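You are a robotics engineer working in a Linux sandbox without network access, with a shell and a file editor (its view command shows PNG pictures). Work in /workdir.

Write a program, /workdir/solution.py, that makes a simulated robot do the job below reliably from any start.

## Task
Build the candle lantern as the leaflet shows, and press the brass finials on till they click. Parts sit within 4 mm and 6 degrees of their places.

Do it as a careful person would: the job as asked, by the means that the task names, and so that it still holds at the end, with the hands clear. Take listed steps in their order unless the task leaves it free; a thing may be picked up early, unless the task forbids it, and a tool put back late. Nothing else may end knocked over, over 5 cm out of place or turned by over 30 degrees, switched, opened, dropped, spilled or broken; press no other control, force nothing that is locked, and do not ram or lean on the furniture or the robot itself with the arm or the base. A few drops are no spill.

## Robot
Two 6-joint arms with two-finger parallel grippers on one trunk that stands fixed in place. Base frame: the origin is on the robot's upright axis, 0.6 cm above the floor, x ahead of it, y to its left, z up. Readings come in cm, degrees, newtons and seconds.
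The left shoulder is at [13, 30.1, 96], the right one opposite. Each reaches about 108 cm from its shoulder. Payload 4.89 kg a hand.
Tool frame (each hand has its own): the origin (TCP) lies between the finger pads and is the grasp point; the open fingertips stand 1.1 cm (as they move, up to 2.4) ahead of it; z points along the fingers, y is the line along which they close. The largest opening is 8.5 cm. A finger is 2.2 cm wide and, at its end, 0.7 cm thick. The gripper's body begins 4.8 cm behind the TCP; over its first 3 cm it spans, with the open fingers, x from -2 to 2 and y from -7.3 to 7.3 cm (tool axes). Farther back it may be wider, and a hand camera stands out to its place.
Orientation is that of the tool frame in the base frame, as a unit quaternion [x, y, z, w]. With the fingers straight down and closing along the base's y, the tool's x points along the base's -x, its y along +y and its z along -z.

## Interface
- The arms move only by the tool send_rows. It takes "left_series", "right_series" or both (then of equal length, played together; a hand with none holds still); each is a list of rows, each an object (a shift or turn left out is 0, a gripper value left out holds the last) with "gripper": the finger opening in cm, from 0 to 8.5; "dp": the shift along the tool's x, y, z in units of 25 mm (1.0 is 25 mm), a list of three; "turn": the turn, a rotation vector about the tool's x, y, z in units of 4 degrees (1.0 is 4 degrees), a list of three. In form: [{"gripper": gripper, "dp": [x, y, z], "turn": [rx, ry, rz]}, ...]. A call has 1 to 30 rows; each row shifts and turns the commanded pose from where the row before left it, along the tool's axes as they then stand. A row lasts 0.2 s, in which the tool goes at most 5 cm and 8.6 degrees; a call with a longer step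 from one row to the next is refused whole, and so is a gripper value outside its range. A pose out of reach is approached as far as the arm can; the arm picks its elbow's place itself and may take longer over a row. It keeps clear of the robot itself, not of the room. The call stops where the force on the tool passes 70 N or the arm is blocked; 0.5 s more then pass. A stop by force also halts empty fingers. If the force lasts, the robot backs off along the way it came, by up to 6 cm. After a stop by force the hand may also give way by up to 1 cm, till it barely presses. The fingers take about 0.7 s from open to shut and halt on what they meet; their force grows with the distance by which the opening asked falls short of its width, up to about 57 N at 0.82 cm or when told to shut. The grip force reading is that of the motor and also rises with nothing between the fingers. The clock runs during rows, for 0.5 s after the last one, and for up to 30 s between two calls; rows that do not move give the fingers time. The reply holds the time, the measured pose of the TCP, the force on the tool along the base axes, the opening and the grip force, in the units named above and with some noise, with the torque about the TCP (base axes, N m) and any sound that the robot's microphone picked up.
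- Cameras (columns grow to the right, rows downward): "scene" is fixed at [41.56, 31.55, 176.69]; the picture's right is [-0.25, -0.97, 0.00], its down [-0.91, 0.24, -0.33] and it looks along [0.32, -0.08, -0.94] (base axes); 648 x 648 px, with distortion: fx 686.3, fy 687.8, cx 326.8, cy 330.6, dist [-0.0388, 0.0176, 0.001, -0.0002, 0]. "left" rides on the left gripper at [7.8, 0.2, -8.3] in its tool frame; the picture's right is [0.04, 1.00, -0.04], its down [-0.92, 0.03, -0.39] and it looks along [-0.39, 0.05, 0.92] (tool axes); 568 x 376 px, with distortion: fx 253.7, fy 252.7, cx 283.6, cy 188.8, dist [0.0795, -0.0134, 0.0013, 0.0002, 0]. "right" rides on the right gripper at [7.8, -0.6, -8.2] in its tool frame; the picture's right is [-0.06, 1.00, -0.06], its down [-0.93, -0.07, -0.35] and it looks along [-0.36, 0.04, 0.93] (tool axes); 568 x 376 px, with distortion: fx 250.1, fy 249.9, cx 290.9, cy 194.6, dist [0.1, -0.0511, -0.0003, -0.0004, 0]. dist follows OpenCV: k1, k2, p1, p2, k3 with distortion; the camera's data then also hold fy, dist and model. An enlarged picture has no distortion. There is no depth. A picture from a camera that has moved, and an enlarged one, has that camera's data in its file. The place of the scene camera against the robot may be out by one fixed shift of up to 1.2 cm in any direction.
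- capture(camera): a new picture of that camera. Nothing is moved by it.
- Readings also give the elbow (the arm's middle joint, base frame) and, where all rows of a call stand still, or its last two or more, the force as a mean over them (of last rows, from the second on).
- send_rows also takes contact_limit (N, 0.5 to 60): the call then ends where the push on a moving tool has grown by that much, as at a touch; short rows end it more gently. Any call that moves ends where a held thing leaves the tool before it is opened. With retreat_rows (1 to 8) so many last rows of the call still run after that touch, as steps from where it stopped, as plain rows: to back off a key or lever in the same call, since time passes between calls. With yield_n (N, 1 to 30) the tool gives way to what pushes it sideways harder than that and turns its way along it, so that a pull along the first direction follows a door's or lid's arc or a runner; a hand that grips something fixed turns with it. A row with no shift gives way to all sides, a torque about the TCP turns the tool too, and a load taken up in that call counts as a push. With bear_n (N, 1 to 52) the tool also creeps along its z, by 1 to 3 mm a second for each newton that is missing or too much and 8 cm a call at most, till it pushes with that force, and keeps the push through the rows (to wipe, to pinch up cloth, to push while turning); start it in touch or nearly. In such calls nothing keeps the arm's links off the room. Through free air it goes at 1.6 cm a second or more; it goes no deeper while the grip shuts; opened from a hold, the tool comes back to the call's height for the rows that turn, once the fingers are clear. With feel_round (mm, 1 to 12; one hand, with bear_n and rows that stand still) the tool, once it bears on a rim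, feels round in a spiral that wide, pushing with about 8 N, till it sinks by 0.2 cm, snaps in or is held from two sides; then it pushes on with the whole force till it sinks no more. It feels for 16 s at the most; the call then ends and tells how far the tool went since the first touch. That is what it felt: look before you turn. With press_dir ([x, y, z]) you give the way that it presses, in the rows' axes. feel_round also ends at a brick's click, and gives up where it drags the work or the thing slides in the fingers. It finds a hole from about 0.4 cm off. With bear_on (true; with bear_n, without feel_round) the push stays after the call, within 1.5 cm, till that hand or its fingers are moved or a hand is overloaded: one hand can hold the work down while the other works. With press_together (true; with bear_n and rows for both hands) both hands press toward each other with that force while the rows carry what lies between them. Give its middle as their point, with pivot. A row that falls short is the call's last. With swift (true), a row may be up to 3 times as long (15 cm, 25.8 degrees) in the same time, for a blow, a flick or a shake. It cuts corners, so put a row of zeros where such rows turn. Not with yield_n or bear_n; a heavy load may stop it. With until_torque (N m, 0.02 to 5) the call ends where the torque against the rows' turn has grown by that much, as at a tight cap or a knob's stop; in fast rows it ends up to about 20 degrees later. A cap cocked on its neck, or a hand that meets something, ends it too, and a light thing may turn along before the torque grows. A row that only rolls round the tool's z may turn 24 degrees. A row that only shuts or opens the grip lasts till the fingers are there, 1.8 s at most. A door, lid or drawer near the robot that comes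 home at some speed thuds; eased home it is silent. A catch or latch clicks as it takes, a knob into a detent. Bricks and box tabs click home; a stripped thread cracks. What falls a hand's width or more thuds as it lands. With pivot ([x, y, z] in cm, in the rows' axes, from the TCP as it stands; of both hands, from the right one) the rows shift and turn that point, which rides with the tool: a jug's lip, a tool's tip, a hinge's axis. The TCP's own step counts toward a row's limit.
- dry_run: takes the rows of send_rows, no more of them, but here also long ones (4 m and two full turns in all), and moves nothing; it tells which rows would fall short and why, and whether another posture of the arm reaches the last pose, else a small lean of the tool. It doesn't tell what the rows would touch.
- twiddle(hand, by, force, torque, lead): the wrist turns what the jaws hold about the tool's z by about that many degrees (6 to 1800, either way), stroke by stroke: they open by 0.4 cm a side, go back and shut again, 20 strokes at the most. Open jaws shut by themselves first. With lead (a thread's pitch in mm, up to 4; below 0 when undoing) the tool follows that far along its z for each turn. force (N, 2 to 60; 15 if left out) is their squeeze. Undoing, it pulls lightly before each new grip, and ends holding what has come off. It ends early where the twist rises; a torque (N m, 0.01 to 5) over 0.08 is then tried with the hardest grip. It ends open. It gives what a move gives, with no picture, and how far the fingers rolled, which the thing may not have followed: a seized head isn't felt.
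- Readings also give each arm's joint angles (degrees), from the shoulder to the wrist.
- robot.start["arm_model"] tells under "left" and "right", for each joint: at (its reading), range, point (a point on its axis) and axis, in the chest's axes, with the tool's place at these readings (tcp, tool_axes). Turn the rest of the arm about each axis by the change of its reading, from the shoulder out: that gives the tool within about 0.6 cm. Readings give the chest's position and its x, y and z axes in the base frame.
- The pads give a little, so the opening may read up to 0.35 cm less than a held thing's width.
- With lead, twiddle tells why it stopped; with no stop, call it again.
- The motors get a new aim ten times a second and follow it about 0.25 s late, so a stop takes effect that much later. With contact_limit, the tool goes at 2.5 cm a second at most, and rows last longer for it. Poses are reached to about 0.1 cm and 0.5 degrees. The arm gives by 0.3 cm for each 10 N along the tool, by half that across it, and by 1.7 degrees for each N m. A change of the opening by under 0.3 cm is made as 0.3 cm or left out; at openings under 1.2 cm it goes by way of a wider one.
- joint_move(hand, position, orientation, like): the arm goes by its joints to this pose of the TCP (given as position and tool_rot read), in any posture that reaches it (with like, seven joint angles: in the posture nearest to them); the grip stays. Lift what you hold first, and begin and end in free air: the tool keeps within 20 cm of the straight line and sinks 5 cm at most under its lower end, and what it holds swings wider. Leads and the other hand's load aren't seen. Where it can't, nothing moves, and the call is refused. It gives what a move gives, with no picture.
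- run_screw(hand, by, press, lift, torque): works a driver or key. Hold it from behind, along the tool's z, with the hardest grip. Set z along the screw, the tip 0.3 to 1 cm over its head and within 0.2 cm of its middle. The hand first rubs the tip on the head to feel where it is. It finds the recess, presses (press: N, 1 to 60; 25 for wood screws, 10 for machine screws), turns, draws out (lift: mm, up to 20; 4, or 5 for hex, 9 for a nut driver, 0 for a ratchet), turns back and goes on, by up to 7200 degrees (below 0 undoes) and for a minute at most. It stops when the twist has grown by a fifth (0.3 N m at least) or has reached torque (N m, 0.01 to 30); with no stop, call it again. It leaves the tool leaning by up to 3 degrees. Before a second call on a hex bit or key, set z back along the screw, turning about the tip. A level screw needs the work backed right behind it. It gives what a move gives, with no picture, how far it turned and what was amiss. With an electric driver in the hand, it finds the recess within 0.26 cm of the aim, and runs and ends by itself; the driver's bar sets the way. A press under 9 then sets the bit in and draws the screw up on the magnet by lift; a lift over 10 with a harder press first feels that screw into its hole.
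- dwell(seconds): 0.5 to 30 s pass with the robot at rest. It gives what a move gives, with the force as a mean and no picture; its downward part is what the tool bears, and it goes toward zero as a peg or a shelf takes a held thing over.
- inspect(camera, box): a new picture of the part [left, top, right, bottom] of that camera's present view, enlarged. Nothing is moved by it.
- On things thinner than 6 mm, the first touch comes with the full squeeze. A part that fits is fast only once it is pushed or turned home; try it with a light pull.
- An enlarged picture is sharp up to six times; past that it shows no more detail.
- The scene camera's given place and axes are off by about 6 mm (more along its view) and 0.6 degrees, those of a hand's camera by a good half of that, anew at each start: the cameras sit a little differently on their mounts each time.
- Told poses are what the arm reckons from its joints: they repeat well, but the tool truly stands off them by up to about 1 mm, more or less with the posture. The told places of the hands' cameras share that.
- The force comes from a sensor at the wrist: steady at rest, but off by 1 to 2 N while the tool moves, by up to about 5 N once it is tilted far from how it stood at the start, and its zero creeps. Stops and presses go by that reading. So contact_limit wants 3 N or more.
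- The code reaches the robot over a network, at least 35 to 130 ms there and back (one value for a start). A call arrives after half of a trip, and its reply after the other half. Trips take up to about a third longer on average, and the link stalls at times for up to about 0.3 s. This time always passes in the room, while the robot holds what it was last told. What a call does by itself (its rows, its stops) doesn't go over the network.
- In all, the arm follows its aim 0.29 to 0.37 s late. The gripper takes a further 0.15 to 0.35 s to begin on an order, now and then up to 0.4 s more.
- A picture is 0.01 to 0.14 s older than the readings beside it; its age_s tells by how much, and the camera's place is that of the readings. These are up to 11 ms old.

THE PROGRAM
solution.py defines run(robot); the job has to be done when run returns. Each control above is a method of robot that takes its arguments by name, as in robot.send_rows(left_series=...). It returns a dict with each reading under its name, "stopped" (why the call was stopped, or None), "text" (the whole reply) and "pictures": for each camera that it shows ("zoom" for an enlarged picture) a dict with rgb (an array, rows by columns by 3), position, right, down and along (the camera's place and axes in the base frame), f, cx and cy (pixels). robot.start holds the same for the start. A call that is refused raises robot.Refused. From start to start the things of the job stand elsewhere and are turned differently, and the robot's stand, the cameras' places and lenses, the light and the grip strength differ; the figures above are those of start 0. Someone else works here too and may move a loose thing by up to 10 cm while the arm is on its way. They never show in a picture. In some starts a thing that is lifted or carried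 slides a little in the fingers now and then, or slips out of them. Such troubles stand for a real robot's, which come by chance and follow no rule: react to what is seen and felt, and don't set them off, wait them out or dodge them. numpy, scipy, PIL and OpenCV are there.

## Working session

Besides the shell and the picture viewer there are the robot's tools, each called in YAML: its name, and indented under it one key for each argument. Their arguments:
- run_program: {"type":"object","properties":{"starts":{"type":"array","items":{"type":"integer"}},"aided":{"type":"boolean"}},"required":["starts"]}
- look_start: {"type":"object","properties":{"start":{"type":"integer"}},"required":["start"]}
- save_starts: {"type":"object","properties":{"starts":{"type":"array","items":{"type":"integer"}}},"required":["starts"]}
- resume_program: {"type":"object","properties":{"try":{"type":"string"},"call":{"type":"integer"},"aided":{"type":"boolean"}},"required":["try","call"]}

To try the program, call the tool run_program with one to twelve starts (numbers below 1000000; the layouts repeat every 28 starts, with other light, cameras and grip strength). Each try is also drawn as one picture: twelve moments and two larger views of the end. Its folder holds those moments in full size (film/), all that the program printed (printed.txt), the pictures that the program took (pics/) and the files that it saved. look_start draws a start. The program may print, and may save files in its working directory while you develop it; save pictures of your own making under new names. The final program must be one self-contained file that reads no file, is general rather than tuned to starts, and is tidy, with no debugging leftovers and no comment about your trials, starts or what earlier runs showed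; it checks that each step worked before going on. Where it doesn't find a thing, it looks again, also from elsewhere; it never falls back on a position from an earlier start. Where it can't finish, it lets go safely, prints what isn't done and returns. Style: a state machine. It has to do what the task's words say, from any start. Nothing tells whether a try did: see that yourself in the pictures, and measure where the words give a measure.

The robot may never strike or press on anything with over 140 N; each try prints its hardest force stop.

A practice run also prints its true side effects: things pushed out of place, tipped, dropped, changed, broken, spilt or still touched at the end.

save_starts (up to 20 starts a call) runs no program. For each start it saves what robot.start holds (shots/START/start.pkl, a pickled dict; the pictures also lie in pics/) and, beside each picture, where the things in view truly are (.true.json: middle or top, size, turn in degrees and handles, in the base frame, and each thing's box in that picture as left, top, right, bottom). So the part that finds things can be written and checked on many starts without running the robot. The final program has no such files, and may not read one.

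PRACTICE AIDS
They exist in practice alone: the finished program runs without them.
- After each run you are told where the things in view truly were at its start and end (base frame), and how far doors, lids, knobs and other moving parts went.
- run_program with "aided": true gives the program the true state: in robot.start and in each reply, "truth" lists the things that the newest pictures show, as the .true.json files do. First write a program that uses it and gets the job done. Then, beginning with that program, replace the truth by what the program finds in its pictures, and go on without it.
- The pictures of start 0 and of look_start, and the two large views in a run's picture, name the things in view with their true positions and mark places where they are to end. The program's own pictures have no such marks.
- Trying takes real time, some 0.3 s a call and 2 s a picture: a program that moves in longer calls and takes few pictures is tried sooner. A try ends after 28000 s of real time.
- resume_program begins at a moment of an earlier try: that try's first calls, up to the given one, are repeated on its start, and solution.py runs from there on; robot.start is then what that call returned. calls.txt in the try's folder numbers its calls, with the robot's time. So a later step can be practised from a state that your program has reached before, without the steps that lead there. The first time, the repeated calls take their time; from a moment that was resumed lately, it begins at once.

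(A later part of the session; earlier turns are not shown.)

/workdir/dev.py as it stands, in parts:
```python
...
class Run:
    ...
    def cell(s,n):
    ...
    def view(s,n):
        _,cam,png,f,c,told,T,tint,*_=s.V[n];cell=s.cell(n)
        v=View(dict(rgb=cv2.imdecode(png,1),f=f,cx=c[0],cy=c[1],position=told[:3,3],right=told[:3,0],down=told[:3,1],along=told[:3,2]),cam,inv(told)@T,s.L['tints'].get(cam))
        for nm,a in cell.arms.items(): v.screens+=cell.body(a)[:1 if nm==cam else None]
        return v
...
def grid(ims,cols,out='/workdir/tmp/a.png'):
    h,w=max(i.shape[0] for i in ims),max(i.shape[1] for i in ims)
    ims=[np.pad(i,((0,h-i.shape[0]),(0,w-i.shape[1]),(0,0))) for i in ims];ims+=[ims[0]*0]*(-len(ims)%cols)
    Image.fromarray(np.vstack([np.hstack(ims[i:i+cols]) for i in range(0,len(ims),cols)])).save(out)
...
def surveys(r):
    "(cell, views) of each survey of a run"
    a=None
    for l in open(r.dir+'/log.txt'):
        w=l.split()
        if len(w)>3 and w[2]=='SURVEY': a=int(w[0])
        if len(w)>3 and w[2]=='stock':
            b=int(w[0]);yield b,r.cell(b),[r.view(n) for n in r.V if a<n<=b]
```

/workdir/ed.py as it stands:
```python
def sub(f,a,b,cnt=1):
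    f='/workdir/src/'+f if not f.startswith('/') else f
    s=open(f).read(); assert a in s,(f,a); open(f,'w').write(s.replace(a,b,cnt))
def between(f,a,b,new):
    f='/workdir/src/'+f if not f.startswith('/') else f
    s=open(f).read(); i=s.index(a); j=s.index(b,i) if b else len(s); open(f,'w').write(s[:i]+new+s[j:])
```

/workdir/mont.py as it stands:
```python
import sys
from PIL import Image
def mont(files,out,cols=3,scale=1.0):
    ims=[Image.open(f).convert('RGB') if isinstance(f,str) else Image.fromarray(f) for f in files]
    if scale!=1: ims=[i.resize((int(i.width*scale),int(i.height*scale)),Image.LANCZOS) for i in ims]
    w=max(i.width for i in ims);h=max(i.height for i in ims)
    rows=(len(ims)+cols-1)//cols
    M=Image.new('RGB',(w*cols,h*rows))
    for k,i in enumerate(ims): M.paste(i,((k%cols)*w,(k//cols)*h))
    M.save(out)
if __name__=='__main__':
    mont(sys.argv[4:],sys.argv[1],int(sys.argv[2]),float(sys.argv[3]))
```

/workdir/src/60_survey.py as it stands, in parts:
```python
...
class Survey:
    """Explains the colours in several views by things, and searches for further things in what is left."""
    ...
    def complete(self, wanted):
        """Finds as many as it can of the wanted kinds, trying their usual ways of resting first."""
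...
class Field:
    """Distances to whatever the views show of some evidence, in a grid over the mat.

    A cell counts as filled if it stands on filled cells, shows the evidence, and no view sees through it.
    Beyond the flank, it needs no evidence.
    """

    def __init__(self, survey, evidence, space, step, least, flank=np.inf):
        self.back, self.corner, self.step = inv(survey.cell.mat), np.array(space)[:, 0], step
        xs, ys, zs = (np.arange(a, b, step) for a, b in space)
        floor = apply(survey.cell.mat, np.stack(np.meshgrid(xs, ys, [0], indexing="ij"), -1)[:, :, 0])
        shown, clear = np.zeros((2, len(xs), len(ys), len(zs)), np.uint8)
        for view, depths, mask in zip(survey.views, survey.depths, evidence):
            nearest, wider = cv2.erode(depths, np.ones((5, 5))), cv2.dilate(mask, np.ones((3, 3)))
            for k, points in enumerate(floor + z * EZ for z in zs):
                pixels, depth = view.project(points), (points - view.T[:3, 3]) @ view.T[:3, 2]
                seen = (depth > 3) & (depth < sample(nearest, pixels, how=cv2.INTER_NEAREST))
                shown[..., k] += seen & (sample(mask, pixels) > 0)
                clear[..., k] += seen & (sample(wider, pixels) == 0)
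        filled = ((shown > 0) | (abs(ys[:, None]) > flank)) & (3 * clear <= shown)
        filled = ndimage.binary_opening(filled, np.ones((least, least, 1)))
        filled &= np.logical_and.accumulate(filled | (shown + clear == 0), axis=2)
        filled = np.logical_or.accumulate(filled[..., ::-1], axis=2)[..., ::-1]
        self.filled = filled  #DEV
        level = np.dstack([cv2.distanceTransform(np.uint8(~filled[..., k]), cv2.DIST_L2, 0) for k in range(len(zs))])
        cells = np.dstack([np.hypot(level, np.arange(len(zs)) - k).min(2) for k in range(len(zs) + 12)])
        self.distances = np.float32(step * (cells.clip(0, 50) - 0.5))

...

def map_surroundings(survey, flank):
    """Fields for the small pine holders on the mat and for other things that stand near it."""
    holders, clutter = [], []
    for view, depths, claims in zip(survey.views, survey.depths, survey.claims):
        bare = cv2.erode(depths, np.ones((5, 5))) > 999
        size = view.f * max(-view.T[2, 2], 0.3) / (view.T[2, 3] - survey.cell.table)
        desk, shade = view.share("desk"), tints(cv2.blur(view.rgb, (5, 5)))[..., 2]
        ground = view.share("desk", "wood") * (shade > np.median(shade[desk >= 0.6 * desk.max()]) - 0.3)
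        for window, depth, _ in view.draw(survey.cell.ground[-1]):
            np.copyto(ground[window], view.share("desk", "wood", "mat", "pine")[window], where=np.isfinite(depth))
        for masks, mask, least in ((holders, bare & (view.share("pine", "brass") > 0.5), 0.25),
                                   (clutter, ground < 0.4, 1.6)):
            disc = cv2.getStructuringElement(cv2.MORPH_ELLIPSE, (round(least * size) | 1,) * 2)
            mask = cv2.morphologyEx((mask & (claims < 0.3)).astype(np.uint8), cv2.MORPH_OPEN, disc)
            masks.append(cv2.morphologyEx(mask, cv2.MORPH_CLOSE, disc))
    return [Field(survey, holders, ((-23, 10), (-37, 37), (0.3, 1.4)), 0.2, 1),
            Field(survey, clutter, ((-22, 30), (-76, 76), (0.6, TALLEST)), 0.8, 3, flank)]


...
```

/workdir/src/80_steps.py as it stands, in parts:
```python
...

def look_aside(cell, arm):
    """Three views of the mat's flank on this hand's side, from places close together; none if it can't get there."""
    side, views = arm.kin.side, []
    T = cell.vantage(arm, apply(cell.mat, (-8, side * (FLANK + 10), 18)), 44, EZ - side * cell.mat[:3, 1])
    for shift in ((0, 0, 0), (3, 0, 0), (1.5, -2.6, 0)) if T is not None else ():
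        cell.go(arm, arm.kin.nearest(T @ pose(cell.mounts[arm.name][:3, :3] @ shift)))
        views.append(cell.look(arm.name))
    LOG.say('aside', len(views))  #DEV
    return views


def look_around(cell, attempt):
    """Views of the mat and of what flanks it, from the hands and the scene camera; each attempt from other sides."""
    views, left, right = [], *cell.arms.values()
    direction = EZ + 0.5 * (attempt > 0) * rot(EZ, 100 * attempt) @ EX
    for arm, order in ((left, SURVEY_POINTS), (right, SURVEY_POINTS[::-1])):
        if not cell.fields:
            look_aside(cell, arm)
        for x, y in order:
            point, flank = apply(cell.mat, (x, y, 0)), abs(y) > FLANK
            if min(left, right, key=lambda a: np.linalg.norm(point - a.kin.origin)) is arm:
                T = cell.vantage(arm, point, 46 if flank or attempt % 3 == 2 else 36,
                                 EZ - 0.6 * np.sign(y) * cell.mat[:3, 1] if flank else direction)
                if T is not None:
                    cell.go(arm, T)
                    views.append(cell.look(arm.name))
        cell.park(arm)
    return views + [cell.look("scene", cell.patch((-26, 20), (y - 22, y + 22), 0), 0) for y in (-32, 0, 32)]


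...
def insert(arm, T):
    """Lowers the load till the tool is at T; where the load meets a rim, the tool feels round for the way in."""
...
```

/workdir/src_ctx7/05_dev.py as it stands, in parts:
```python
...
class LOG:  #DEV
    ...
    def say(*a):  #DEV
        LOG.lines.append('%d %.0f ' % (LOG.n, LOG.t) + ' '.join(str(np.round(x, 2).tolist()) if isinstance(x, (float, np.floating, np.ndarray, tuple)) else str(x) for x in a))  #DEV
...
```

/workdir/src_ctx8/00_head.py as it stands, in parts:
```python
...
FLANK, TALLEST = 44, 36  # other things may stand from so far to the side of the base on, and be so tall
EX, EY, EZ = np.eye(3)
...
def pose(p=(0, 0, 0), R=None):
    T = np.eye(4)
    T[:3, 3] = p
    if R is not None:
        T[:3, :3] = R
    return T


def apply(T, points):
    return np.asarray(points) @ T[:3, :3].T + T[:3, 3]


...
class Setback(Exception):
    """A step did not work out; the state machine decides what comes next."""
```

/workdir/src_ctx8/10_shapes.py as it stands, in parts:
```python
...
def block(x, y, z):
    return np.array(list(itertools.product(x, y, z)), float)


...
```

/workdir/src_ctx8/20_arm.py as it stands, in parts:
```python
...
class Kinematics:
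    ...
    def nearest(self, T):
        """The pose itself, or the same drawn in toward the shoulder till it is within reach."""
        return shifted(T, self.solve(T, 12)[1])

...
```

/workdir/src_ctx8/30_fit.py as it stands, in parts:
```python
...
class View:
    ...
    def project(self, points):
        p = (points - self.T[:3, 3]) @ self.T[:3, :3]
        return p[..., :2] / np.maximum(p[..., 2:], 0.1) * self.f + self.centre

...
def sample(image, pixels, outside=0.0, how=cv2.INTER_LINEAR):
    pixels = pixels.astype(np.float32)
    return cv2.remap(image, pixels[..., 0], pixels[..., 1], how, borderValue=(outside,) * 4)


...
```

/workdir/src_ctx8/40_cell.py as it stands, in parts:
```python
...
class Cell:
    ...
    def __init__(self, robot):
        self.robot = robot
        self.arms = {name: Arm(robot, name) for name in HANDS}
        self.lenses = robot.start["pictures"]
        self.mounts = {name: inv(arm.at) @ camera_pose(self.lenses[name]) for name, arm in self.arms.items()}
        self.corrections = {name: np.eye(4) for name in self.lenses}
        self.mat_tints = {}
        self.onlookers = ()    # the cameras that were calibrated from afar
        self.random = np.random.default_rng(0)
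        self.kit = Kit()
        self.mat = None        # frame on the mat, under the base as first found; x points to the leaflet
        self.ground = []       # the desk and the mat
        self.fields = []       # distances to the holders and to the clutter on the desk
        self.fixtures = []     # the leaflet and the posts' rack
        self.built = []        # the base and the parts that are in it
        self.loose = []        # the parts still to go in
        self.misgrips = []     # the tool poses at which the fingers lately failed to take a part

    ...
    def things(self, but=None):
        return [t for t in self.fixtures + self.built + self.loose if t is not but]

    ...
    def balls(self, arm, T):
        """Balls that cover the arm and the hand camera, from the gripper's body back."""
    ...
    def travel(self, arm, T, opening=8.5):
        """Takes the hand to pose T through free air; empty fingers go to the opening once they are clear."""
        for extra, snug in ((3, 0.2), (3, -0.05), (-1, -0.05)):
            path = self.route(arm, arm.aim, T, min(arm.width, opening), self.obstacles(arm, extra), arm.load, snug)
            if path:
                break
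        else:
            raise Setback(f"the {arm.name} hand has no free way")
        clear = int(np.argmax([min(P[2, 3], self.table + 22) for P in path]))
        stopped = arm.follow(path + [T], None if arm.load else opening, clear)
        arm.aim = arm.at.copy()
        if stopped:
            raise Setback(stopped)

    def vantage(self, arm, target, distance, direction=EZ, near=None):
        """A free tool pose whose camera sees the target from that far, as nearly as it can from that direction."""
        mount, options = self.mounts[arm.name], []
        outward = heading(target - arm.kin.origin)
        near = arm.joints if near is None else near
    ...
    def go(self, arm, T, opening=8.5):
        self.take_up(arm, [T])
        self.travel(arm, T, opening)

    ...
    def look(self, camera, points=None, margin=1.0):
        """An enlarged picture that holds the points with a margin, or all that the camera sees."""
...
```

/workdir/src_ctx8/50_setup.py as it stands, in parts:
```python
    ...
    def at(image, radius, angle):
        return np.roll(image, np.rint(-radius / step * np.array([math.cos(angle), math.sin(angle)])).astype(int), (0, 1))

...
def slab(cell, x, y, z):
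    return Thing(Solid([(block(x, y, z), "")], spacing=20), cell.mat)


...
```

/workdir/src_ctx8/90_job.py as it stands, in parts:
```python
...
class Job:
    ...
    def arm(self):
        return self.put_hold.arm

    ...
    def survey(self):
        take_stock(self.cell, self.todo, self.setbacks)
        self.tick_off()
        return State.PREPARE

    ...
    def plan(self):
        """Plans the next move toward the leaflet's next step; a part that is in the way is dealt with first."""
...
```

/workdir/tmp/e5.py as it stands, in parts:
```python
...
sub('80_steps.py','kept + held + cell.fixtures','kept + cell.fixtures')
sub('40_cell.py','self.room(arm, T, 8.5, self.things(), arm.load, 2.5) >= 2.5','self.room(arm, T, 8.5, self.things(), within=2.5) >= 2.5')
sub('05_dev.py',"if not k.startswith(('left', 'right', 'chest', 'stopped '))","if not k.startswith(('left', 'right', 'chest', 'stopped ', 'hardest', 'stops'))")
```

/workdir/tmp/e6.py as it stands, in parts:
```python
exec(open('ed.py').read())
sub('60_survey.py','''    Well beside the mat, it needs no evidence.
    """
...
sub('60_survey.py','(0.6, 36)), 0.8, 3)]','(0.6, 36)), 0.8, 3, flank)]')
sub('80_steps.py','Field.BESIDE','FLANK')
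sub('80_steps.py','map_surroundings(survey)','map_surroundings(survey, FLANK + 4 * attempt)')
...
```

```bash
cd /workdir && grep -n "def sample" -A6 src/30_fit.py && grep -n "def screened" -A10 src/30_fit.py && cat > tmp/e.py <<'E'
exec(open('ed.py').read())
sub('60_survey.py','''def map_surroundings(survey, flank):''','''def tall_points(cell, views):
    """Points of whatever stands high beside the mat, from the parallax between views taken close together."""
    first = views[0]
    pixels = np.dstack(np.meshgrid(*(np.arange(0, size, 2) for size in first.rgb.shape[1::-1])))
    rays = np.dstack([(pixels - first.centre) / first.f, np.ones(pixels.shape[:2])]) @ first.T[:3, :3].T
    pictures = [np.dstack([cv2.GaussianBlur(np.float32(view.rgb), (0, 0), 1), ~view.screened]) for view in views]
    (within, elsewhere), found = np.full((2,) + pixels.shape[:2], np.inf), np.zeros_like(rays)
    for depth in 1 / np.linspace(1 / 300, 1 / 18, 80):
        points = first.T[:3, 3] + depth * rays
        shown = np.array([sample(picture, view.project(points)) for view, picture in zip(views, pictures)])
        seen = shown[..., 3].min(0) > 0.99
        misfit = cv2.blur(shown[..., :3].std(0).mean(2) * seen, (5, 5))
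        x, y, z = np.moveaxis(apply(inv(cell.mat), points), -1, 0)
        high = (abs(x) < 26) & (abs(y) > FLANK - 8) & (z > 10) & (z < TALLEST + 6)
        better = high & (z > 14) & (misfit < within) & ndimage.minimum_filter(seen, 5)
        within[better], found[better] = misfit[better], points[better]
        np.minimum(elsewhere, misfit, out=elsewhere, where=~high)
    tall_points.dbg = within, elsewhere, found  #DEV
    return found[ndimage.binary_opening(1.5 * within + 0.3 < elsewhere, np.ones((3, 3)))]


def map_surroundings(survey, flank):''')
E
python3 tmp/e.py; cat > tmp/tall.py <<'E'
from dev import *
def asides(r):
    for l in open(r.dir+'/log.txt'):
        w=l.split()
        if w[2]=='aside': b=int(w[0]);yield [r.view(n) for n in [n for n in r.V if n<=b][-3:]]
ims=[]
if __name__=='__main__':
  for s in sys.argv[2:]:
    r=Run(s if '_' in s else f'033_start{s}');c=r.cell(30)
    for views in asides(r):
        t0=time.time();P=tall_points(c,views);w,e,f=tall_points.dbg;L=apply(inv(c.mat),P)
        print(s,views[0].camera,round(time.time()-t0,1),len(P),np.percentile(L,(0,2,50,98,100),axis=0).T.round().tolist() if len(P) else '')
        if views[0].camera[0] not in sys.argv[1]: continue
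        im=views[0].rgb.copy();o=im.copy()//3
        col=cv2.applyColorMap(np.uint8(((L[:,2]-10)*8).clip(0,255))[None],cv2.COLORMAP_JET)[0,:,::-1] if len(P) else []
        for p,k in zip(views[0].project(P).astype(int),col): o[p[1]:p[1]+2,p[0]:p[0]+2]=k
        ims+=[cv2.resize(i,None,fx=.7,fy=.7,interpolation=cv2.INTER_AREA) for i in (im,o)]
  grid(ims,4)
E
./py tmp/tall.py r 28 88 118 64 62 41
```

```text
117:def sample(image, pixels, outside=0.0, how=cv2.INTER_LINEAR):
118-    pixels = pixels.astype(np.float32)
119-    return cv2.remap(image, pixels[..., 0], pixels[..., 1], how, borderValue=(outside,) * 4)
120-
121-
122-class Play:
123-    """The freedom of things or views that move as one: shifts and turns of so much in a given frame."""
101:    def screened(self):
102-        """The pixels that may show the robot."""
103-        mask = np.zeros(self.rgb.shape[:2], np.uint8)
104-        for thing in self.screens:
105-            for corners in thing.solid.corners:
106-                pixels = self.project(apply(thing.T, corners)).clip(-1e4, 1e4)
107-                if ((apply(thing.T, corners) - self.T[:3, 3]) @ self.T[:3, 2]).max() > 1:
108-                    cv2.fillConvexPoly(mask, cv2.convexHull(pixels.astype(np.int32)), 1)
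109-        return cv2.dilate(mask, np.ones((11, 11))) > 0
110-
111-
28 left 0.9 1508 [[-18.0, -16.0, 3.0, 18.0, 20.0], [39.0, 41.0, 60.0, 85.0, 89.0], [19.0, 21.0, 34.0, 41.0, 42.0]]
28 right 0.9 1943 [[-23.0, -21.0, -10.0, 4.0, 11.0], [-81.0, -70.0, -54.0, -38.0, -37.0], [14.0, 15.0, 29.0, 38.0, 39.0]]
88 left 0.9 365 [[-13.0, -12.0, -2.0, 3.0, 4.0], [36.0, 36.0, 37.0, 50.0, 62.0], [18.0, 27.0, 38.0, 40.0, 40.0]]
88 right 0.9 34 [[-17.0, -17.0, -16.0, -16.0, -16.0], [-43.0, -43.0, -42.0, -40.0, -39.0], [32.0, 32.0, 33.0, 34.0, 34.0]]
118 left 1.0 928 [[-13.0, -11.0, -4.0, 8.0, 11.0], [36.0, 37.0, 38.0, 60.0, 63.0], [15.0, 19.0, 36.0, 40.0, 40.0]]
118 right 0.9 636 [[-22.0, -6.0, 3.0, 7.0, 7.0], [-58.0, -51.0, -47.0, -39.0, -37.0], [14.0, 15.0, 20.0, 36.0, 39.0]]
64 left 1.0 79 [[-8.0, -8.0, -6.0, -3.0, -3.0], [44.0, 44.0, 48.0, 56.0, 57.0], [31.0, 32.0, 37.0, 39.0, 39.0]]
64 right 1.0 106 [[-18.0, -18.0, -15.0, -1.0, 1.0], [-72.0, -67.0, -43.0, -40.0, -38.0], [17.0, 18.0, 29.0, 33.0, 33.0]]
62 left 0.9 114 [[16.0, 16.0, 19.0, 21.0, 21.0], [75.0, 77.0, 79.0, 81.0, 82.0], [36.0, 36.0, 37.0, 38.0, 38.0]]
62 right 0.9 1071 [[-11.0, -11.0, -3.0, 4.0, 5.0], [-57.0, -53.0, -49.0, -43.0, -41.0], [14.0, 15.0, 20.0, 28.0, 33.0]]
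41 left 1.0 0 
41 right 1.0 213 [[-22.0, -21.0, -17.0, -11.0, -11.0], [-55.0, -47.0, -40.0, -37.0, -37.0], [22.0, 23.0, 33.0, 37.0, 38.0]]
```

View /workdir/tmp/a.png

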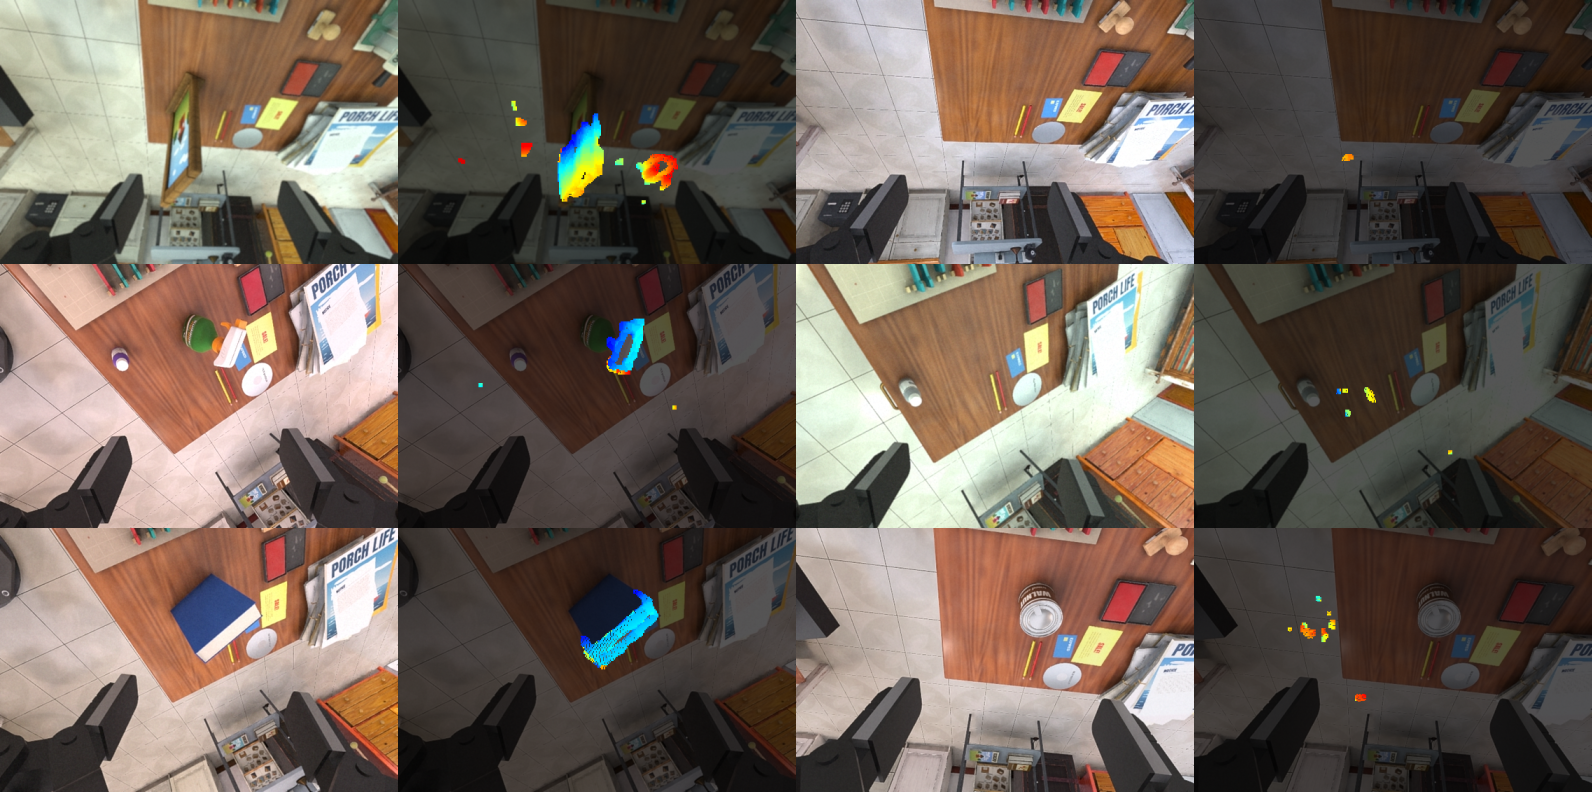

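```bash
cd /workdir && cat > tmp/e.py <<'E'
exec(open('ed.py').read())
between('60_survey.py','def tall_points(cell, views):','def map_surroundings','''def tall_points(cell, views):
    """Points of whatever stands high beside the mat, from the parallax between views taken close together."""
    first, details = views[0], []
    for view in views:
        fine, coarse = (cv2.GaussianBlur(np.log(np.float32(view.rgb) + 25), (0, 0), size) for size in (1, 3))
        details.append(np.dstack([100 * (fine - coarse).clip(-0.06, 0.06), ~view.screened]))
    pixels = np.dstack(np.meshgrid(*(np.arange(0, size, 2) for size in first.rgb.shape[1::-1])))
    rays = np.dstack([(pixels - first.centre) / first.f, np.ones(pixels.shape[:2])]) @ first.T[:3, :3].T
    (within, elsewhere), found = np.full((2,) + pixels.shape[:2], np.inf), np.zeros_like(rays)
    for depth in 1 / np.linspace(1 / 300, 1 / 18, 80):
        points = first.T[:3, 3] + depth * rays
        shown = np.array([sample(detail, view.project(points)) for view, detail in zip(views, details)])
        seen = shown[..., 3].min(0) > 0.99
        misfit = cv2.blur(shown[..., :3].std(0).mean(2) * seen, (7, 7))
        x, y, z = np.moveaxis(apply(inv(cell.mat), points), -1, 0)
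        high = (abs(x) < 26) & (abs(y) > FLANK - 8) & (z > 8) & (z < TALLEST + 6)
        better = high & (z > 14) & (misfit < within) & ndimage.minimum_filter(seen, 3)
        within[better], found[better] = misfit[better], points[better]
        np.minimum(elsewhere, misfit, out=elsewhere, where=~high)
    tall_points.dbg = within, elsewhere, found  #DEV
    even = ndimage.morphological_gradient(found[..., 2], 3) < 2
    return found[ndimage.binary_opening(even & (1.5 * within + 0.2 < elsewhere), np.ones((3, 3)))]


''')
E
python3 tmp/e.py; ./py tmp/tall.py r 28 88 118 64 62 41
```

```text
28 left 0.9 68 [[12.0, 12.0, 14.0, 16.0, 16.0], [77.0, 78.0, 80.0, 81.0, 81.0], [37.0, 37.0, 37.0, 38.0, 39.0]]
28 right 1.0 978 [[-17.0, -16.0, -10.0, -7.0, -7.0], [-68.0, -67.0, -55.0, -51.0, -51.0], [14.0, 15.0, 28.0, 32.0, 33.0]]
88 left 1.0 96 [[20.0, 20.0, 23.0, 25.0, 25.0], [78.0, 79.0, 80.0, 82.0, 82.0], [37.0, 37.0, 40.0, 42.0, 42.0]]
88 right 0.9 0 
118 left 1.0 0 
118 right 0.9 618 [[-1.0, -0.0, 3.0, 6.0, 6.0], [-51.0, -51.0, -47.0, -44.0, -44.0], [14.0, 15.0, 20.0, 22.0, 22.0]]
64 left 0.9 0 
64 right 1.0 0 
62 left 1.0 27 [[18.0, 18.0, 19.0, 20.0, 20.0], [80.0, 80.0, 80.0, 82.0, 82.0], [37.0, 37.0, 37.0, 38.0, 38.0]]
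62 right 1.0 1049 [[-11.0, -10.0, -3.0, 4.0, 5.0], [-54.0, -53.0, -49.0, -45.0, -44.0], [14.0, 15.0, 20.0, 21.0, 22.0]]
41 left 0.9 0 
41 right 1.0 0 
```

```bash
cd /workdir && cat > tmp/tall2.py <<'E'
from dev import *
sys.path.insert(0,'tmp')
from tall import asides
for s in (28,88,118,64,62,41):
    r=Run(f'033_start{s}');c=r.cell(30)
    for views in asides(r):
        tall_points(c,views);w,e,f=tall_points.dbg;L=apply(inv(c.mat),f)
        even = (ndimage.morphological_gradient(f[..., 2], 3) < 2)&(abs(L[...,1])<76)
        print(s,views[0].camera,[int(ndimage.binary_opening(even&(a*w+b<e),np.ones((3,3))).sum()) for a,b in ((1,0.05),(1.2,0.1),(1.35,0.15),(1.5,.2),(2,.3),(2.5,.4))])
E
./py tmp/tall2.py; ./py tmp/tall.py l 28 88 118 41 >/dev/null
```

```text
28 left [66, 0, 0, 0, 0, 0]
28 right [1166, 1087, 1024, 978, 849, 701]
88 left [506, 0, 0, 0, 0, 0]
88 right [0, 0, 0, 0, 0, 0]
118 left [216, 0, 0, 0, 0, 0]
118 right [730, 671, 649, 618, 548, 418]
64 left [0, 0, 0, 0, 0, 0]
64 right [0, 0, 0, 0, 0, 0]
62 left [754, 0, 0, 0, 0, 0]
62 right [1207, 1129, 1095, 1049, 909, 801]
41 left [0, 0, 0, 0, 0, 0]
41 right [64, 26, 0, 0, 0, 0]
```

View /workdir/tmp/a.png

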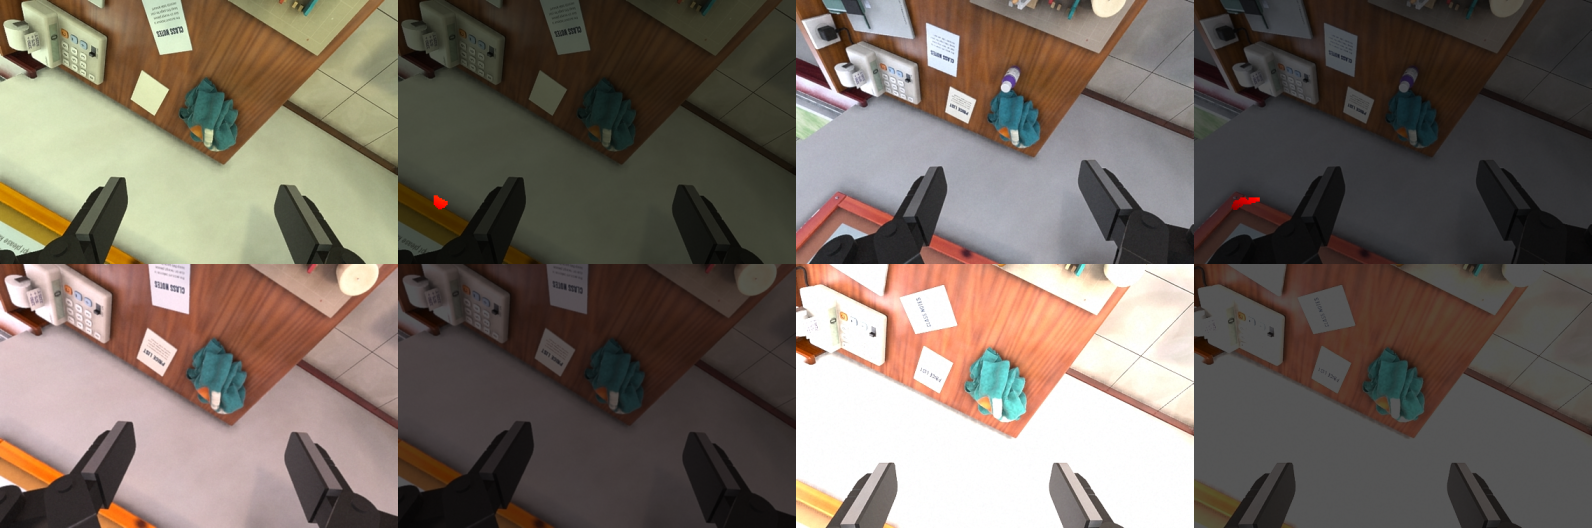

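```bash
cd /workdir && cat > tmp/e.py <<'E'
exec(open('ed.py').read())
sub('60_survey.py','(1.5 * within + 0.2 < elsewhere)','(1.7 * within + 0.25 < elsewhere)')
sub('60_survey.py','''    Beyond the flank, it needs no evidence.
''','''    Beyond the flank, it needs no evidence. All that lies under a known peak is filled, too.
''')
sub('60_survey.py','least, flank=np.inf):','least, flank=np.inf, peaks=()):')
sub('60_survey.py','''        filled = ((shown > 0) | (abs(ys[:, None]) > flank)) & (3 * clear <= shown)
''','''        filled = ((shown > 0) | (abs(ys[:, None]) > flank)) & (3 * clear <= shown) & (zs < TALLEST)
''')
sub('60_survey.py','''        filled = np.logical_or.accumulate(filled[..., ::-1], axis=2)[..., ::-1]
''','''        for cells in (np.rint((apply(self.back, points) - self.corner) / step).astype(int) for points in peaks):
            filled[tuple(cells[((cells >= 0) & (cells < filled.shape)).all(1)].T)] = True
        filled = np.logical_or.accumulate(filled[..., ::-1], axis=2)[..., ::-1]
''')
sub('60_survey.py','''((-22, 30), (-76, 76), (0.6, TALLEST)), 0.8, 3, flank)]''','''((-22, 30), (-76, 76), (0.6, TALLEST + 8)), 0.8, 3, flank,
                  [survey.cell.peaks + margin for margin in block((-1, 1), (-1, 1), (1,))])]''')
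sub('40_cell.py','''        self.fields = []       #''','''        self.peaks = np.zeros((0, 3))  # points of tall things beside the mat
        self.fields = []       #''')
between('80_steps.py','def look_aside(cell, arm):','def look_around','''def look_aside(cell, arm):
    """Notes the tall things on this hand's side of the mat, as seen from three places close together."""
    side, views = arm.kin.side, []
    T = cell.vantage(arm, apply(cell.mat, (-8, side * (FLANK + 10), 18)), 44, EZ - side * cell.mat[:3, 1])
    if T is not None:
        for shift in ((0, 0, 0), (3, 0, 0), (1.5, -2.6, 0)):
            cell.go(arm, arm.kin.nearest(T @ pose(cell.mounts[arm.name][:3, :3] @ shift)))
            views.append(cell.look(arm.name))
        cell.peaks = np.vstack([cell.peaks, tall_points(cell, views)])
        LOG.say('aside', len(cell.peaks), *(np.percentile(apply(inv(cell.mat), cell.peaks), (0, 50, 100), axis=0).T if len(cell.peaks) else ()))  #DEV


''')
E
python3 tmp/e.py; cat tmp/plan.py; cat tmp/plan.sh
```

```text
from dev import *
def lean(T): return round(angle_between(T[:3,2],-EZ))
def do(mv):
    a,b=mv;p=a.spot.part;p.T=b.spot.T
    return f'{a.arm.name[0].upper()}{lean(a.T)}>{lean(b.T)}'
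def run_cell(name):
    r=Run(int(name[1:]) if name[0]=='r' else name);b,c,views=next(surveys(r));c=r.cell(min(k for k in r.V if k>b))
    c.fields=map_surroundings(Survey(c,views,c.things()),FLANK)
    H=c.fields[1].filled.sum(2)*0.8
    Image.fromarray(cv2.resize(cv2.applyColorMap((H*7).clip(0,255).astype(np.uint8),cv2.COLORMAP_VIRIDIS)[::-1,::-1,::-1],None,fx=2,fy=2,interpolation=cv2.INTER_NEAREST)).save(f'tmp/H_{name}.png')
    return c,SLATS
def sim(s,verbose=False):
    cell,tiers=found_cell(int(s)) if s.isdigit() else run_cell(s);out=[];t0=time.time();worst=0;steps=leaflet_steps(cell.kit,tiers);aside=[];tr=[]
    for k in range(6):
        T,way=base_place(cell,steps)
        p=next(itertools.chain(way,hemmed_in(cell,T,steps)),None)
        if p is not None:
            mv=move_aside(cell,p);out.append('ASIDE-'+p.kind+(do(mv) if mv else 'FAIL'))
            if not mv: break
        elif T is not cell.base.T:
            out.append('BASE%.1f/%.0f'%gap(T,cell.base.T));mv=Planner(cell,'base',[Spot(cell.base.T,0.0,part=cell.base)],[Spot(T,0.0)]).first_move();out[-1]+=do(mv) if mv else 'FAIL';cell.base.T=T
        else: break
    for step in steps:
        txt=''
        for k in range(6):
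            t1=time.time()
            goal=seat_of(cell.base.T,step);parts=[p for p in cell.loose if p.kind==step.kind]
            P=Planner(cell,step.kind,[spot_of(cell,p) for p in parts],[goal]);mv=P.first_move()
            if mv is None:
                stuck=list(parts)
                for o in stuck:
                    mv=o not in parts and move_aside(cell,o) or None
                    if mv: aside.append(o);txt+='(aside-'+o.kind+')';break
                    stuck+=[x for x in blockers(cell,o) if x not in stuck]
            worst=max(worst,time.time()-t1)
            if mv is None:
                txt+='FAIL(%s%s)'%('' if np.isfinite(P.costs[P.goals]).any() else 'goal','' if np.isfinite(P.costs[P.starts]).any() else 'start')
                p=parts[0]
                if verbose:
                    for o in cell.loose: print('   ',o.kind,apply(inv(cell.mat),o.middle).round(1),round(angle_between(o.T[:3,2],EZ)),o in aside)
                    print([apply(inv(cell.mat),q).round() for q in bare_places(cell,step.kind)])
                break
            a,b=mv;tr.append((round(float(max(cell.trespass(a.arm,a.T),cell.trespass(a.arm,b.T)))),a.arm.name[0]+step.kind[0]));p=a.spot.part;txt+=do(mv)+('' if b.spot is goal else '@%d '%apply(inv(cell.mat),p.middle)[0])
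            o=cell.other(a.arm)
            if not [T for T in cell.watch_poses(o) if all(clearance(*cell.balls(a.arm,W),cell.bulk(o,T),4)>=4 for W in (a.T,b.T))]: txt+='NOPARK'
            if verbose: print(step.kind,txt,round(P.total),len(P.tested),round(time.time()-t1,1),round(a.opening-a.grip.width,1),round(b.opening-a.grip.width,1),a.arm.kin.joints(a.T).round(),a.arm.kin.joints(b.T).round())
            if b.spot is goal: break
        cell.loose.remove(p);p.T=cell.base.T@step.seat;cell.built.append(p)
        if verbose or txt.count('>')!=1 or 'A' in txt: out.append(step.kind[0]+':'+txt)
    print(s,round(time.time()-t0),round(worst),' '.join(out),'|',*['%d%s'%t for t in sorted(tr)[::-1][:7]],flush=True)
import dev;dev.TRES=float(os.environ.get('TRES',4))
a=sys.argv[1:]
for s in [x for x in a if x!='v']: sim(s,'v' in a)
(timeout 570 ./py tmp/plan.py 0 1 2 3 4 5 6 7 8 > tmp/o1.txt & timeout 570 ./py tmp/plan.py 37 10 11 12 13 14 15 16 17 > tmp/o2.txt; wait); cat tmp/o1.txt tmp/o2.txt
```

```bash
cd /workdir && grep -n "peaks" src/*.py | cut -c1-170 && python3 - <<'E'
s=open('tmp/plan.py').read()
if 'asides' not in s:
    s=s.replace("    c.fields=map_surroundings(","    for vs in asides(r): c.peaks=np.vstack([c.peaks,tall_points(c,vs)])\n    c.fields=map_surroundings(")
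    s=s.replace("c=r.cell(min(k for k in r.V if k>b))","c=r.cell(min([k for k in r.V if k>b] or [b]))\n    if not c.loose:\n        f=Survey(c,views,c.things()).complete(['top','candle','rack']+['post','teal','red','finial']*4);c.fixtures+=[t for t in f if t.kind=='rack'];c.loose=[t for t in f if t.kind!='rack']")
    open('tmp/plan.py','w').write(s)
d=open('dev.py').read()
if 'def asides' not in d:
    d+='''
def aside_ns(r):
    for l in open(r.dir+'/log.txt'):
        w=l.split()
        if len(w)>2 and w[2]=='aside': yield [n for n in r.V if n<=int(w[0])][-3:]
def asides(r): return ([r.view(n) for n in ns] for ns in aside_ns(r))
'''
    d=d.replace("for n in r.V if a<n<=b]","for n in r.V if a<n<=b and n not in sum(aside_ns(r),[])]")
    open('dev.py','w').write(d)
E
(./py tmp/plan.py v 033_start28 > tmp/o1.txt & ./py tmp/plan.py 033_start118 033_start62 > tmp/o2.txt; wait); cat tmp/o1.txt tmp/o2.txt
```

```text
src/30_fit.py:203:        peaks = np.where((here >= before) & (here > after) & (here > np.maximum(echo, 0.006)), here, 0)
src/30_fit.py:205:        best = np.argsort(-peaks, axis=1)[:, :5]
src/30_fit.py:207:        strength = np.take_along_axis(peaks, best, 1)
src/40_cell.py:51:        self.peaks = np.zeros((0, 3))  # points of tall things beside the mat
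src/50_setup.py:22:    peaks = np.argwhere((score == ndimage.maximum_filter(score, 15)) & (score > 1.5))
src/50_setup.py:23:    peaks = sorted(peaks, key=lambda peak: -score[tuple(peak)])[:3]
src/50_setup.py:24:    return [np.r_[grid[tuple(peak)], height] for peak in peaks]
src/60_survey.py:19:# For each colour of the parts: what speaks for or against it, and the widest patch that the parts can make.
src/60_survey.py:306:    def __init__(self, survey, evidence, space, step, least, flank=np.inf, peaks=()):
src/60_survey.py:321:        for cells in (np.rint((apply(self.back, points) - self.corner) / step).astype(int) for points in peaks):
src/60_survey.py:376:                  [survey.cell.peaks + margin for margin in block((-1, 1), (-1, 1), (1,))])]
src/80_steps.py:31:        cell.peaks = np.vstack([cell.peaks, tall_points(cell, views)])
src/80_steps.py:32:        LOG.say('aside', len(cell.peaks), *(np.percentile(apply(inv(cell.mat), cell.peaks), (0, 50, 100), axis=0).T if len(cell.peaks) else ()))  #DEV
post L0>0 60 2 0.4 1.1 1.8 [ -7.  53.  52. 106.  90. -10.] [  5.  58.  42. 101.  90.   2.]
post L10>10 62 2 0.4 1.1 1.8 [ -9.  40.  80. 130.  88. -15.] [ 12.  56.  49. 116.  92.   9.]
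post L10>10 64 2 0.4 1.8 1.8 [ -8.  54.  52. 108. 100.  79.] [ 13.  43.  75. 127.  92.  10.]
post L10>10 64 2 0.4 1.8 1.8 [ -9.  45.  69. 116. 100.  79.] [  5.  39.  81. 130.  90.   3.]
candle L0>0 62 2 0.4 1.8 1.8 [ -1.  59.  47. 105.  90.  -4.] [  9.  53.  56. 108.  90.   6.]
teal L0>0 81 97 2.1 1.1 1.1 [ 30.  61.  46. 106.  90. -63.] [  8.  61.  39. 101.  90. -85.]
teal L0>0 78 44 1.2 1.8 1.1 [-12.  35.  95. 129.  90.  73.] [ 12.  55.  52. 107.  90.   9.]
teal L18>18 85 38 1.1 1.1 1.1 [ 21.  67.  36. 109.  73. -71.] [  5.  44.  79. 141.  91.   2.]
teal L36>36@-15  162 309 4.8 1.1 1.8 [ 16.  78.  21. 109.  55. 106.] [-11.  43.  80.  98.  64.  42.]
teal L36>36@-15 L0>0 79 102 2.1 1.8 1.1 [  0.  34.  96. 130.  90.  60.] [  9.  46.  69. 115.  90. -84.]
red L0>0 72 3 0.5 1.1 1.1 [ 29.  65.  37. 102.  90. -64.] [  8.  60.  37.  97.  90. -85.]
red L0>0 69 2 0.5 1.8 1.1 [-11.  40.  85. 126.  90.  76.] [ 12.  54.  50. 103.  90.   9.]
red L9>9 71 2 0.5 1.8 1.1 [ 25.  66.  36. 107.  82. -67.] [  5.  45.  69. 123.  90.   2.]
red L36>36 81 3 0.5 1.8 1.1 [ 17.  72.  34. 117.  56. 108.] [ 20.  54.  53.  96. 124. -70.]
top L0>0 63 2 0.3 1.8 1.8 [ 20.  45.  69. 115.  90.  78.] [  9.  49.  48.  97.  90. -84.]
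finial L32>60 95 97 1.2 1.8 1.8 [-10.  32. 130. 192.  78. -48.] [-10.  50.  80. 156.  34. 122.]
finial L50>40 94 100 1.0 1.8 1.8 [ 23.  50.  79. 110. 137. -64.] [ 23.  60.  42. 111. 129.  77.]
finial L10>80 99 76 1.1 1.8 1.8 [ -0.  54.  62. 109.  97. -49.] [ 10.  54. 102. 236.  82.  -1.]
finial L20>20@-11  176 642 3.1 1.1 1.8 [  0.  40.  99. 159.  87.  -8.] [ -0.  38. 103. 159. 100.  28.]
finial L20>20@-11 L20>70 89 11 0.6 1.8 1.8 [  -7.   47.   73.  101.   82. -158.] [  19.   50.   96.  209.  132. -161.]
033_start28 29 5 p:L0>0 p:L10>10 p:L10>10 p:L10>10 c:L0>0 t:L0>0 t:L0>0 t:L18>18 t:L36>36@-15 L0>0 r:L0>0 r:L0>0 r:L9>9 r:L36>36 t:L0>0 f:L32>60 f:L50>40 f:L10>80 f:L20>20@-11 L20>70 | 0lt 0lt 0lt 0lt 0lt 0lt 0lr
033_start118 38 11 f:L0>0@-11 L60>30 f:L19>20@-10 L20>70 | 0lt 0lt 0lt 0lt 0lt 0lr 0lr
033_start62 39 10 f:L2>0@-10 L60>30 f:L20>20@-10 L20>70 | 0lt 0lt 0lt 0lt 0lt 0lr 0lr
```

```bash
cd /workdir && cat > tmp/e.py <<'E'
exec(open('ed.py').read())
sub('40_cell.py','''        arm.aim = arm.at.copy()
        if stopped:
            raise Setback(stopped)
''','''        arm.aim = arm.at.copy()
        if "blocked" in str(stopped):  # something unseen may stand under the arm
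            centres, radii = self.balls(arm, arm.at)
            beside = abs(apply(inv(self.mat), centres)[:, 1]) > FLANK
            self.peaks = np.vstack([self.peaks, (centres - np.outer(radii, EZ))[beside]])
        if stopped:
            raise Setback(stopped)
''')
E
python3 tmp/e.py; grep -n "def slab" -A4 src/50_setup.py; sed -n 62,125p src/50_setup.py; python3 - <<'E'
s=open('/workdir/tmp/plan.py').read()
s=s.replace("    for k in range(6):\n        T,way=","    if os.environ.get('WALL'): cell.ground.insert(0,slab(cell,(-18,7),(-70,-float(os.environ['WALL'])),(0,34)))\n    for k in range(6):\n        T,way=")
open('/workdir/tmp/plan.py','w').write(s)
E
WALL=44 bash tmp/plan.sh | cut -d'|' -f1
```

```text
62:def slab(cell, x, y, z):
63-    return Thing(Solid([(block(x, y, z), "")], spacing=20), cell.mat)
64-
65-
66-def set_base(cell, base):
def slab(cell, x, y, z):
    return Thing(Solid([(block(x, y, z), "")], spacing=20), cell.mat)


def set_base(cell, base):
    """Takes the base as standing level there, and the mat's frame from it."""
    base.T = pose(base.T[:3, 3], rot(EZ, heading(base.T[:3, 0])))
    cell.built = [base]
    cell.mat = shifted(base.T, -cell.kit.base_height * EZ)
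    cell.ground = [slab(cell, *DESK, (-40, 0))]


def first_sight(cell):
    """Finds the base roughly; if the scene camera does not show it, the hands draw back and look too."""
    for attempt in range(3):
        for camera in ("scene",) + HANDS:
            view = cell.look(camera)
            base = find_base(view, cell.kit, DESK_HEIGHT + cell.kit.base_height)
            if base is not None:
                sight = base.T[:3, 3] - view.T[:3, 3]
                base.T = shifted(base.T, sight * (DESK_HEIGHT + cell.kit.base_height - base.T[2, 3]) / sight[2])
                return set_base(cell, base)
        for arm in cell.arms.values():
            side = arm.kin.side
            T = pose((45 + 8 * attempt, 15 + side * (42 - 10 * attempt), 112), tool_down(-25 * side, 25, -25 * side))
            arm.follow(arm.swing(arm.aim, T) + [T])
    raise Setback("the lantern's base was not found")


def learn_tint(cell, view):
    """Notes the colour in which this camera shows the mat around the base."""
    points = apply(cell.mat, np.array([(x, y, 0) for x in np.arange(-13, 7, 0.5) for y in np.arange(-13, 13, 0.5)]))
    points = points[view.shows(view.project(points)) & ~view.hidden(points, [Thing(cell.base.solid, cell.base.T, fuzz=1)])]
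    rgb = sample(cv2.blur(view.rgb, (3, 3)), view.project(points)[None])[0]
    tint, white = tints(rgb), whitened(rgb)
    telling = ~white & (tint[:, 2] > np.median(tint[:, 2]) - 0.4) | (tint[:, 2] == tint[:, 2].min())
    similar = (abs(tint[:, None, :2] - tint[:, :2]).max(2) < 0.02) & telling
    mat = similar[similar.sum(1).argmax()]
    cell.mat_tints[view.camera] = np.float32([*np.median(tint[mat, :2], 0), np.percentile(tint[mat | white, 2], 75)])


def calibrate(cell, attempt):
    """Measures the base's place, the parts' scale and the true places of all three cameras."""
    arm = min(cell.arms.values(), key=lambda a: np.linalg.norm(cell.mat[:3, 3] - a.kin.origin) - 5 * a.kin.side)
    pairs, views, poses = [], [], []
    for direction in ((-0.3, 0, 1), (-0.4, -0.6, 1), (-0.2, 0.6, 1), (-0.9, 0, 1), (-0.6, 0.3, 1)):
        T = cell.vantage(arm, cell.base.T[:3, 3], 32, cell.mat[:3, :3] @ rot(EZ, wrap(35 * attempt, 120)) @ direction)
        if T is None:
            continue
        cell.go(arm, shifted(T, max(cell.table + 19 - T[2, 3], 0) * EZ))
        pairs += sight_pads(cell, arm)
        view = cell.look(arm.name, outline(cell.built), 2 if views else 5)
        base = find_base(view, cell.kit, cell.base.T[2, 3])
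        if base is not None:
            views.append(view)
            poses.append(inv(view.T) @ base.T)
            set_base(cell, base)
        if len(views) >= 3 and pairs:
            break
    else:
        raise Setback("the hand camera did not show the base and the fingers")
    every = views + [view for _, view in pairs]
    for view in every:
        view.T = view.told @ cell.corrections[arm.name]
0 28 4 t:L36>36@-11 L0>0 f:L12>10@-11 L20>70 
1 104 23 ASIDE-finialL17>0 t:L33>60@-13 L72>18 t:FAIL(start) t:(aside-red)L30>30@1 L31>60@-13 L72>18 t:(aside-red)L18>15@1 (aside-red)L29>30@-11 R36>60@-13 L72>18 r:L30>60@-13 L54>36 r:L30>60@-13 L54>36 r:L45>45@-13 L63>27 r:L37>60@-13 L54>36 
2 43 6 t:R36>36@-16 L9>9 t:R45>45@-16 L0>0 r:FAIL(start) f:L57>30@-12 R20>20 f:L12>10@-12 L20>70 
3 32 6 c:L40>50@-14 R10>10 t:R27>27@-14 L0>0 f:L58>30@-11 R10>10 
4 24 3 t:L27>27@-7 L0>0 t:L45>45@-7 L0>0 
5 34 5 f:L43>40@-11 R20>70 
6 32 7 r:L36>36@-14 L0>0 f:L1>0@-11 L60>30 
7 20 4  
8 30 5  
37 35 4 BASE4.2/8L0>0 t:FAIL(start) r:L36>36@-16 L0>0 
10 33 4 ASIDE-finialL7>10 BASE4.2/8L0>0 t:FAIL(start) r:FAIL(start) 
11 29 4 f:L30>0@-10 L20>70 
12 36 8 t:FAIL(start) f:L21>20@-10 R60>30 f:FAIL(start) 
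13 50 6 t:R27>27@-11 R9>9 f:L10>10@-12 R60>30 f:L12>10@-12 L20>70 
14 23 4  
15 28 2 c:L31>60@-14 L0>0 
16 45 8 BASE4.2/24L8>8 t:L0>0@-15 R18>18 t:R36>36@-15 L0>0 r:FAIL(start) r:FAIL(start) f:R41>40@-11 L20>70 
17 24 3 f:L1>0@-11 L20>70 
```

```bash
cd /workdir && sed -i "s/(0,34)))/(0,float(os.environ.get('WZ',34)))))/" tmp/plan.py && (WALL=50 timeout 560 ./py tmp/plan.py 1 2 37 10 12 16 > tmp/o1.txt & WALL=43 WZ=24 timeout 560 ./py tmp/plan.py 1 2 37 10 12 16 > tmp/o2.txt; wait); cut -d'|' -f1 tmp/o1.txt; echo; cut -d'|' -f1 tmp/o2.txt
```

```text
1 99 24 ASIDE-finialL17>0 t:L33>60@-13 L72>18 t:FAIL(start) t:(aside-red)L30>30@1 L31>60@-13 L72>18 t:(aside-red)L18>15@1 (aside-red)L14>15@-11 R36>60@-13 L72>18 r:L30>60@-13 L54>36 r:L30>60@-13 L54>36 r:L30>60@-13 L54>36 r:L37>60@-13 L54>36 
2 31 5 f:L57>30@-12 R20>20 f:L12>10@-12 L20>70 
37 42 6 BASE4.2/8L0>0 t:R18>18@-16 L0>0 r:L36>36@-16 L0>0 
10 31 4 ASIDE-finialL7>10 BASE4.2/8L0>0 r:FAIL(start) 
12 29 5 t:FAIL(start) f:L21>20@-10 R60>30 f:FAIL(start) 
16 27 4 BASE4.2/24L8>8 r:R27>27@-15 L9>9 f:R41>40@-11 L20>70 

1 98 25 ASIDE-finialL17>0 t:L33>60@-13 L72>18 t:FAIL(start) t:(aside-red)L30>30@1 L31>60@-13 L72>18 t:(aside-red)L18>15@1 (aside-red)L29>30@-11 R36>60@-13 L72>18 r:L30>60@-13 L54>36 r:L30>60@-13 L54>36 r:L45>45@-13 L63>27 r:L37>60@-13 L54>36 
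2 36 5 f:L57>30@-12 R20>20 f:L12>10@-12 L20>70 
37 38 6 BASE4.2/8L0>0 t:R18>18@-16 L0>0 r:L36>36@-16 L0>0 
10 27 2 ASIDE-finialL7>10 BASE4.2/8L0>0 
12 34 5 t:R1>0@-13 L0>0 f:L21>20@-10 R60>30 f:FAIL(start) 
16 28 5 BASE4.2/24L8>8 r:R27>27@-15 L9>9 f:R41>40@-11 L20>70 
```

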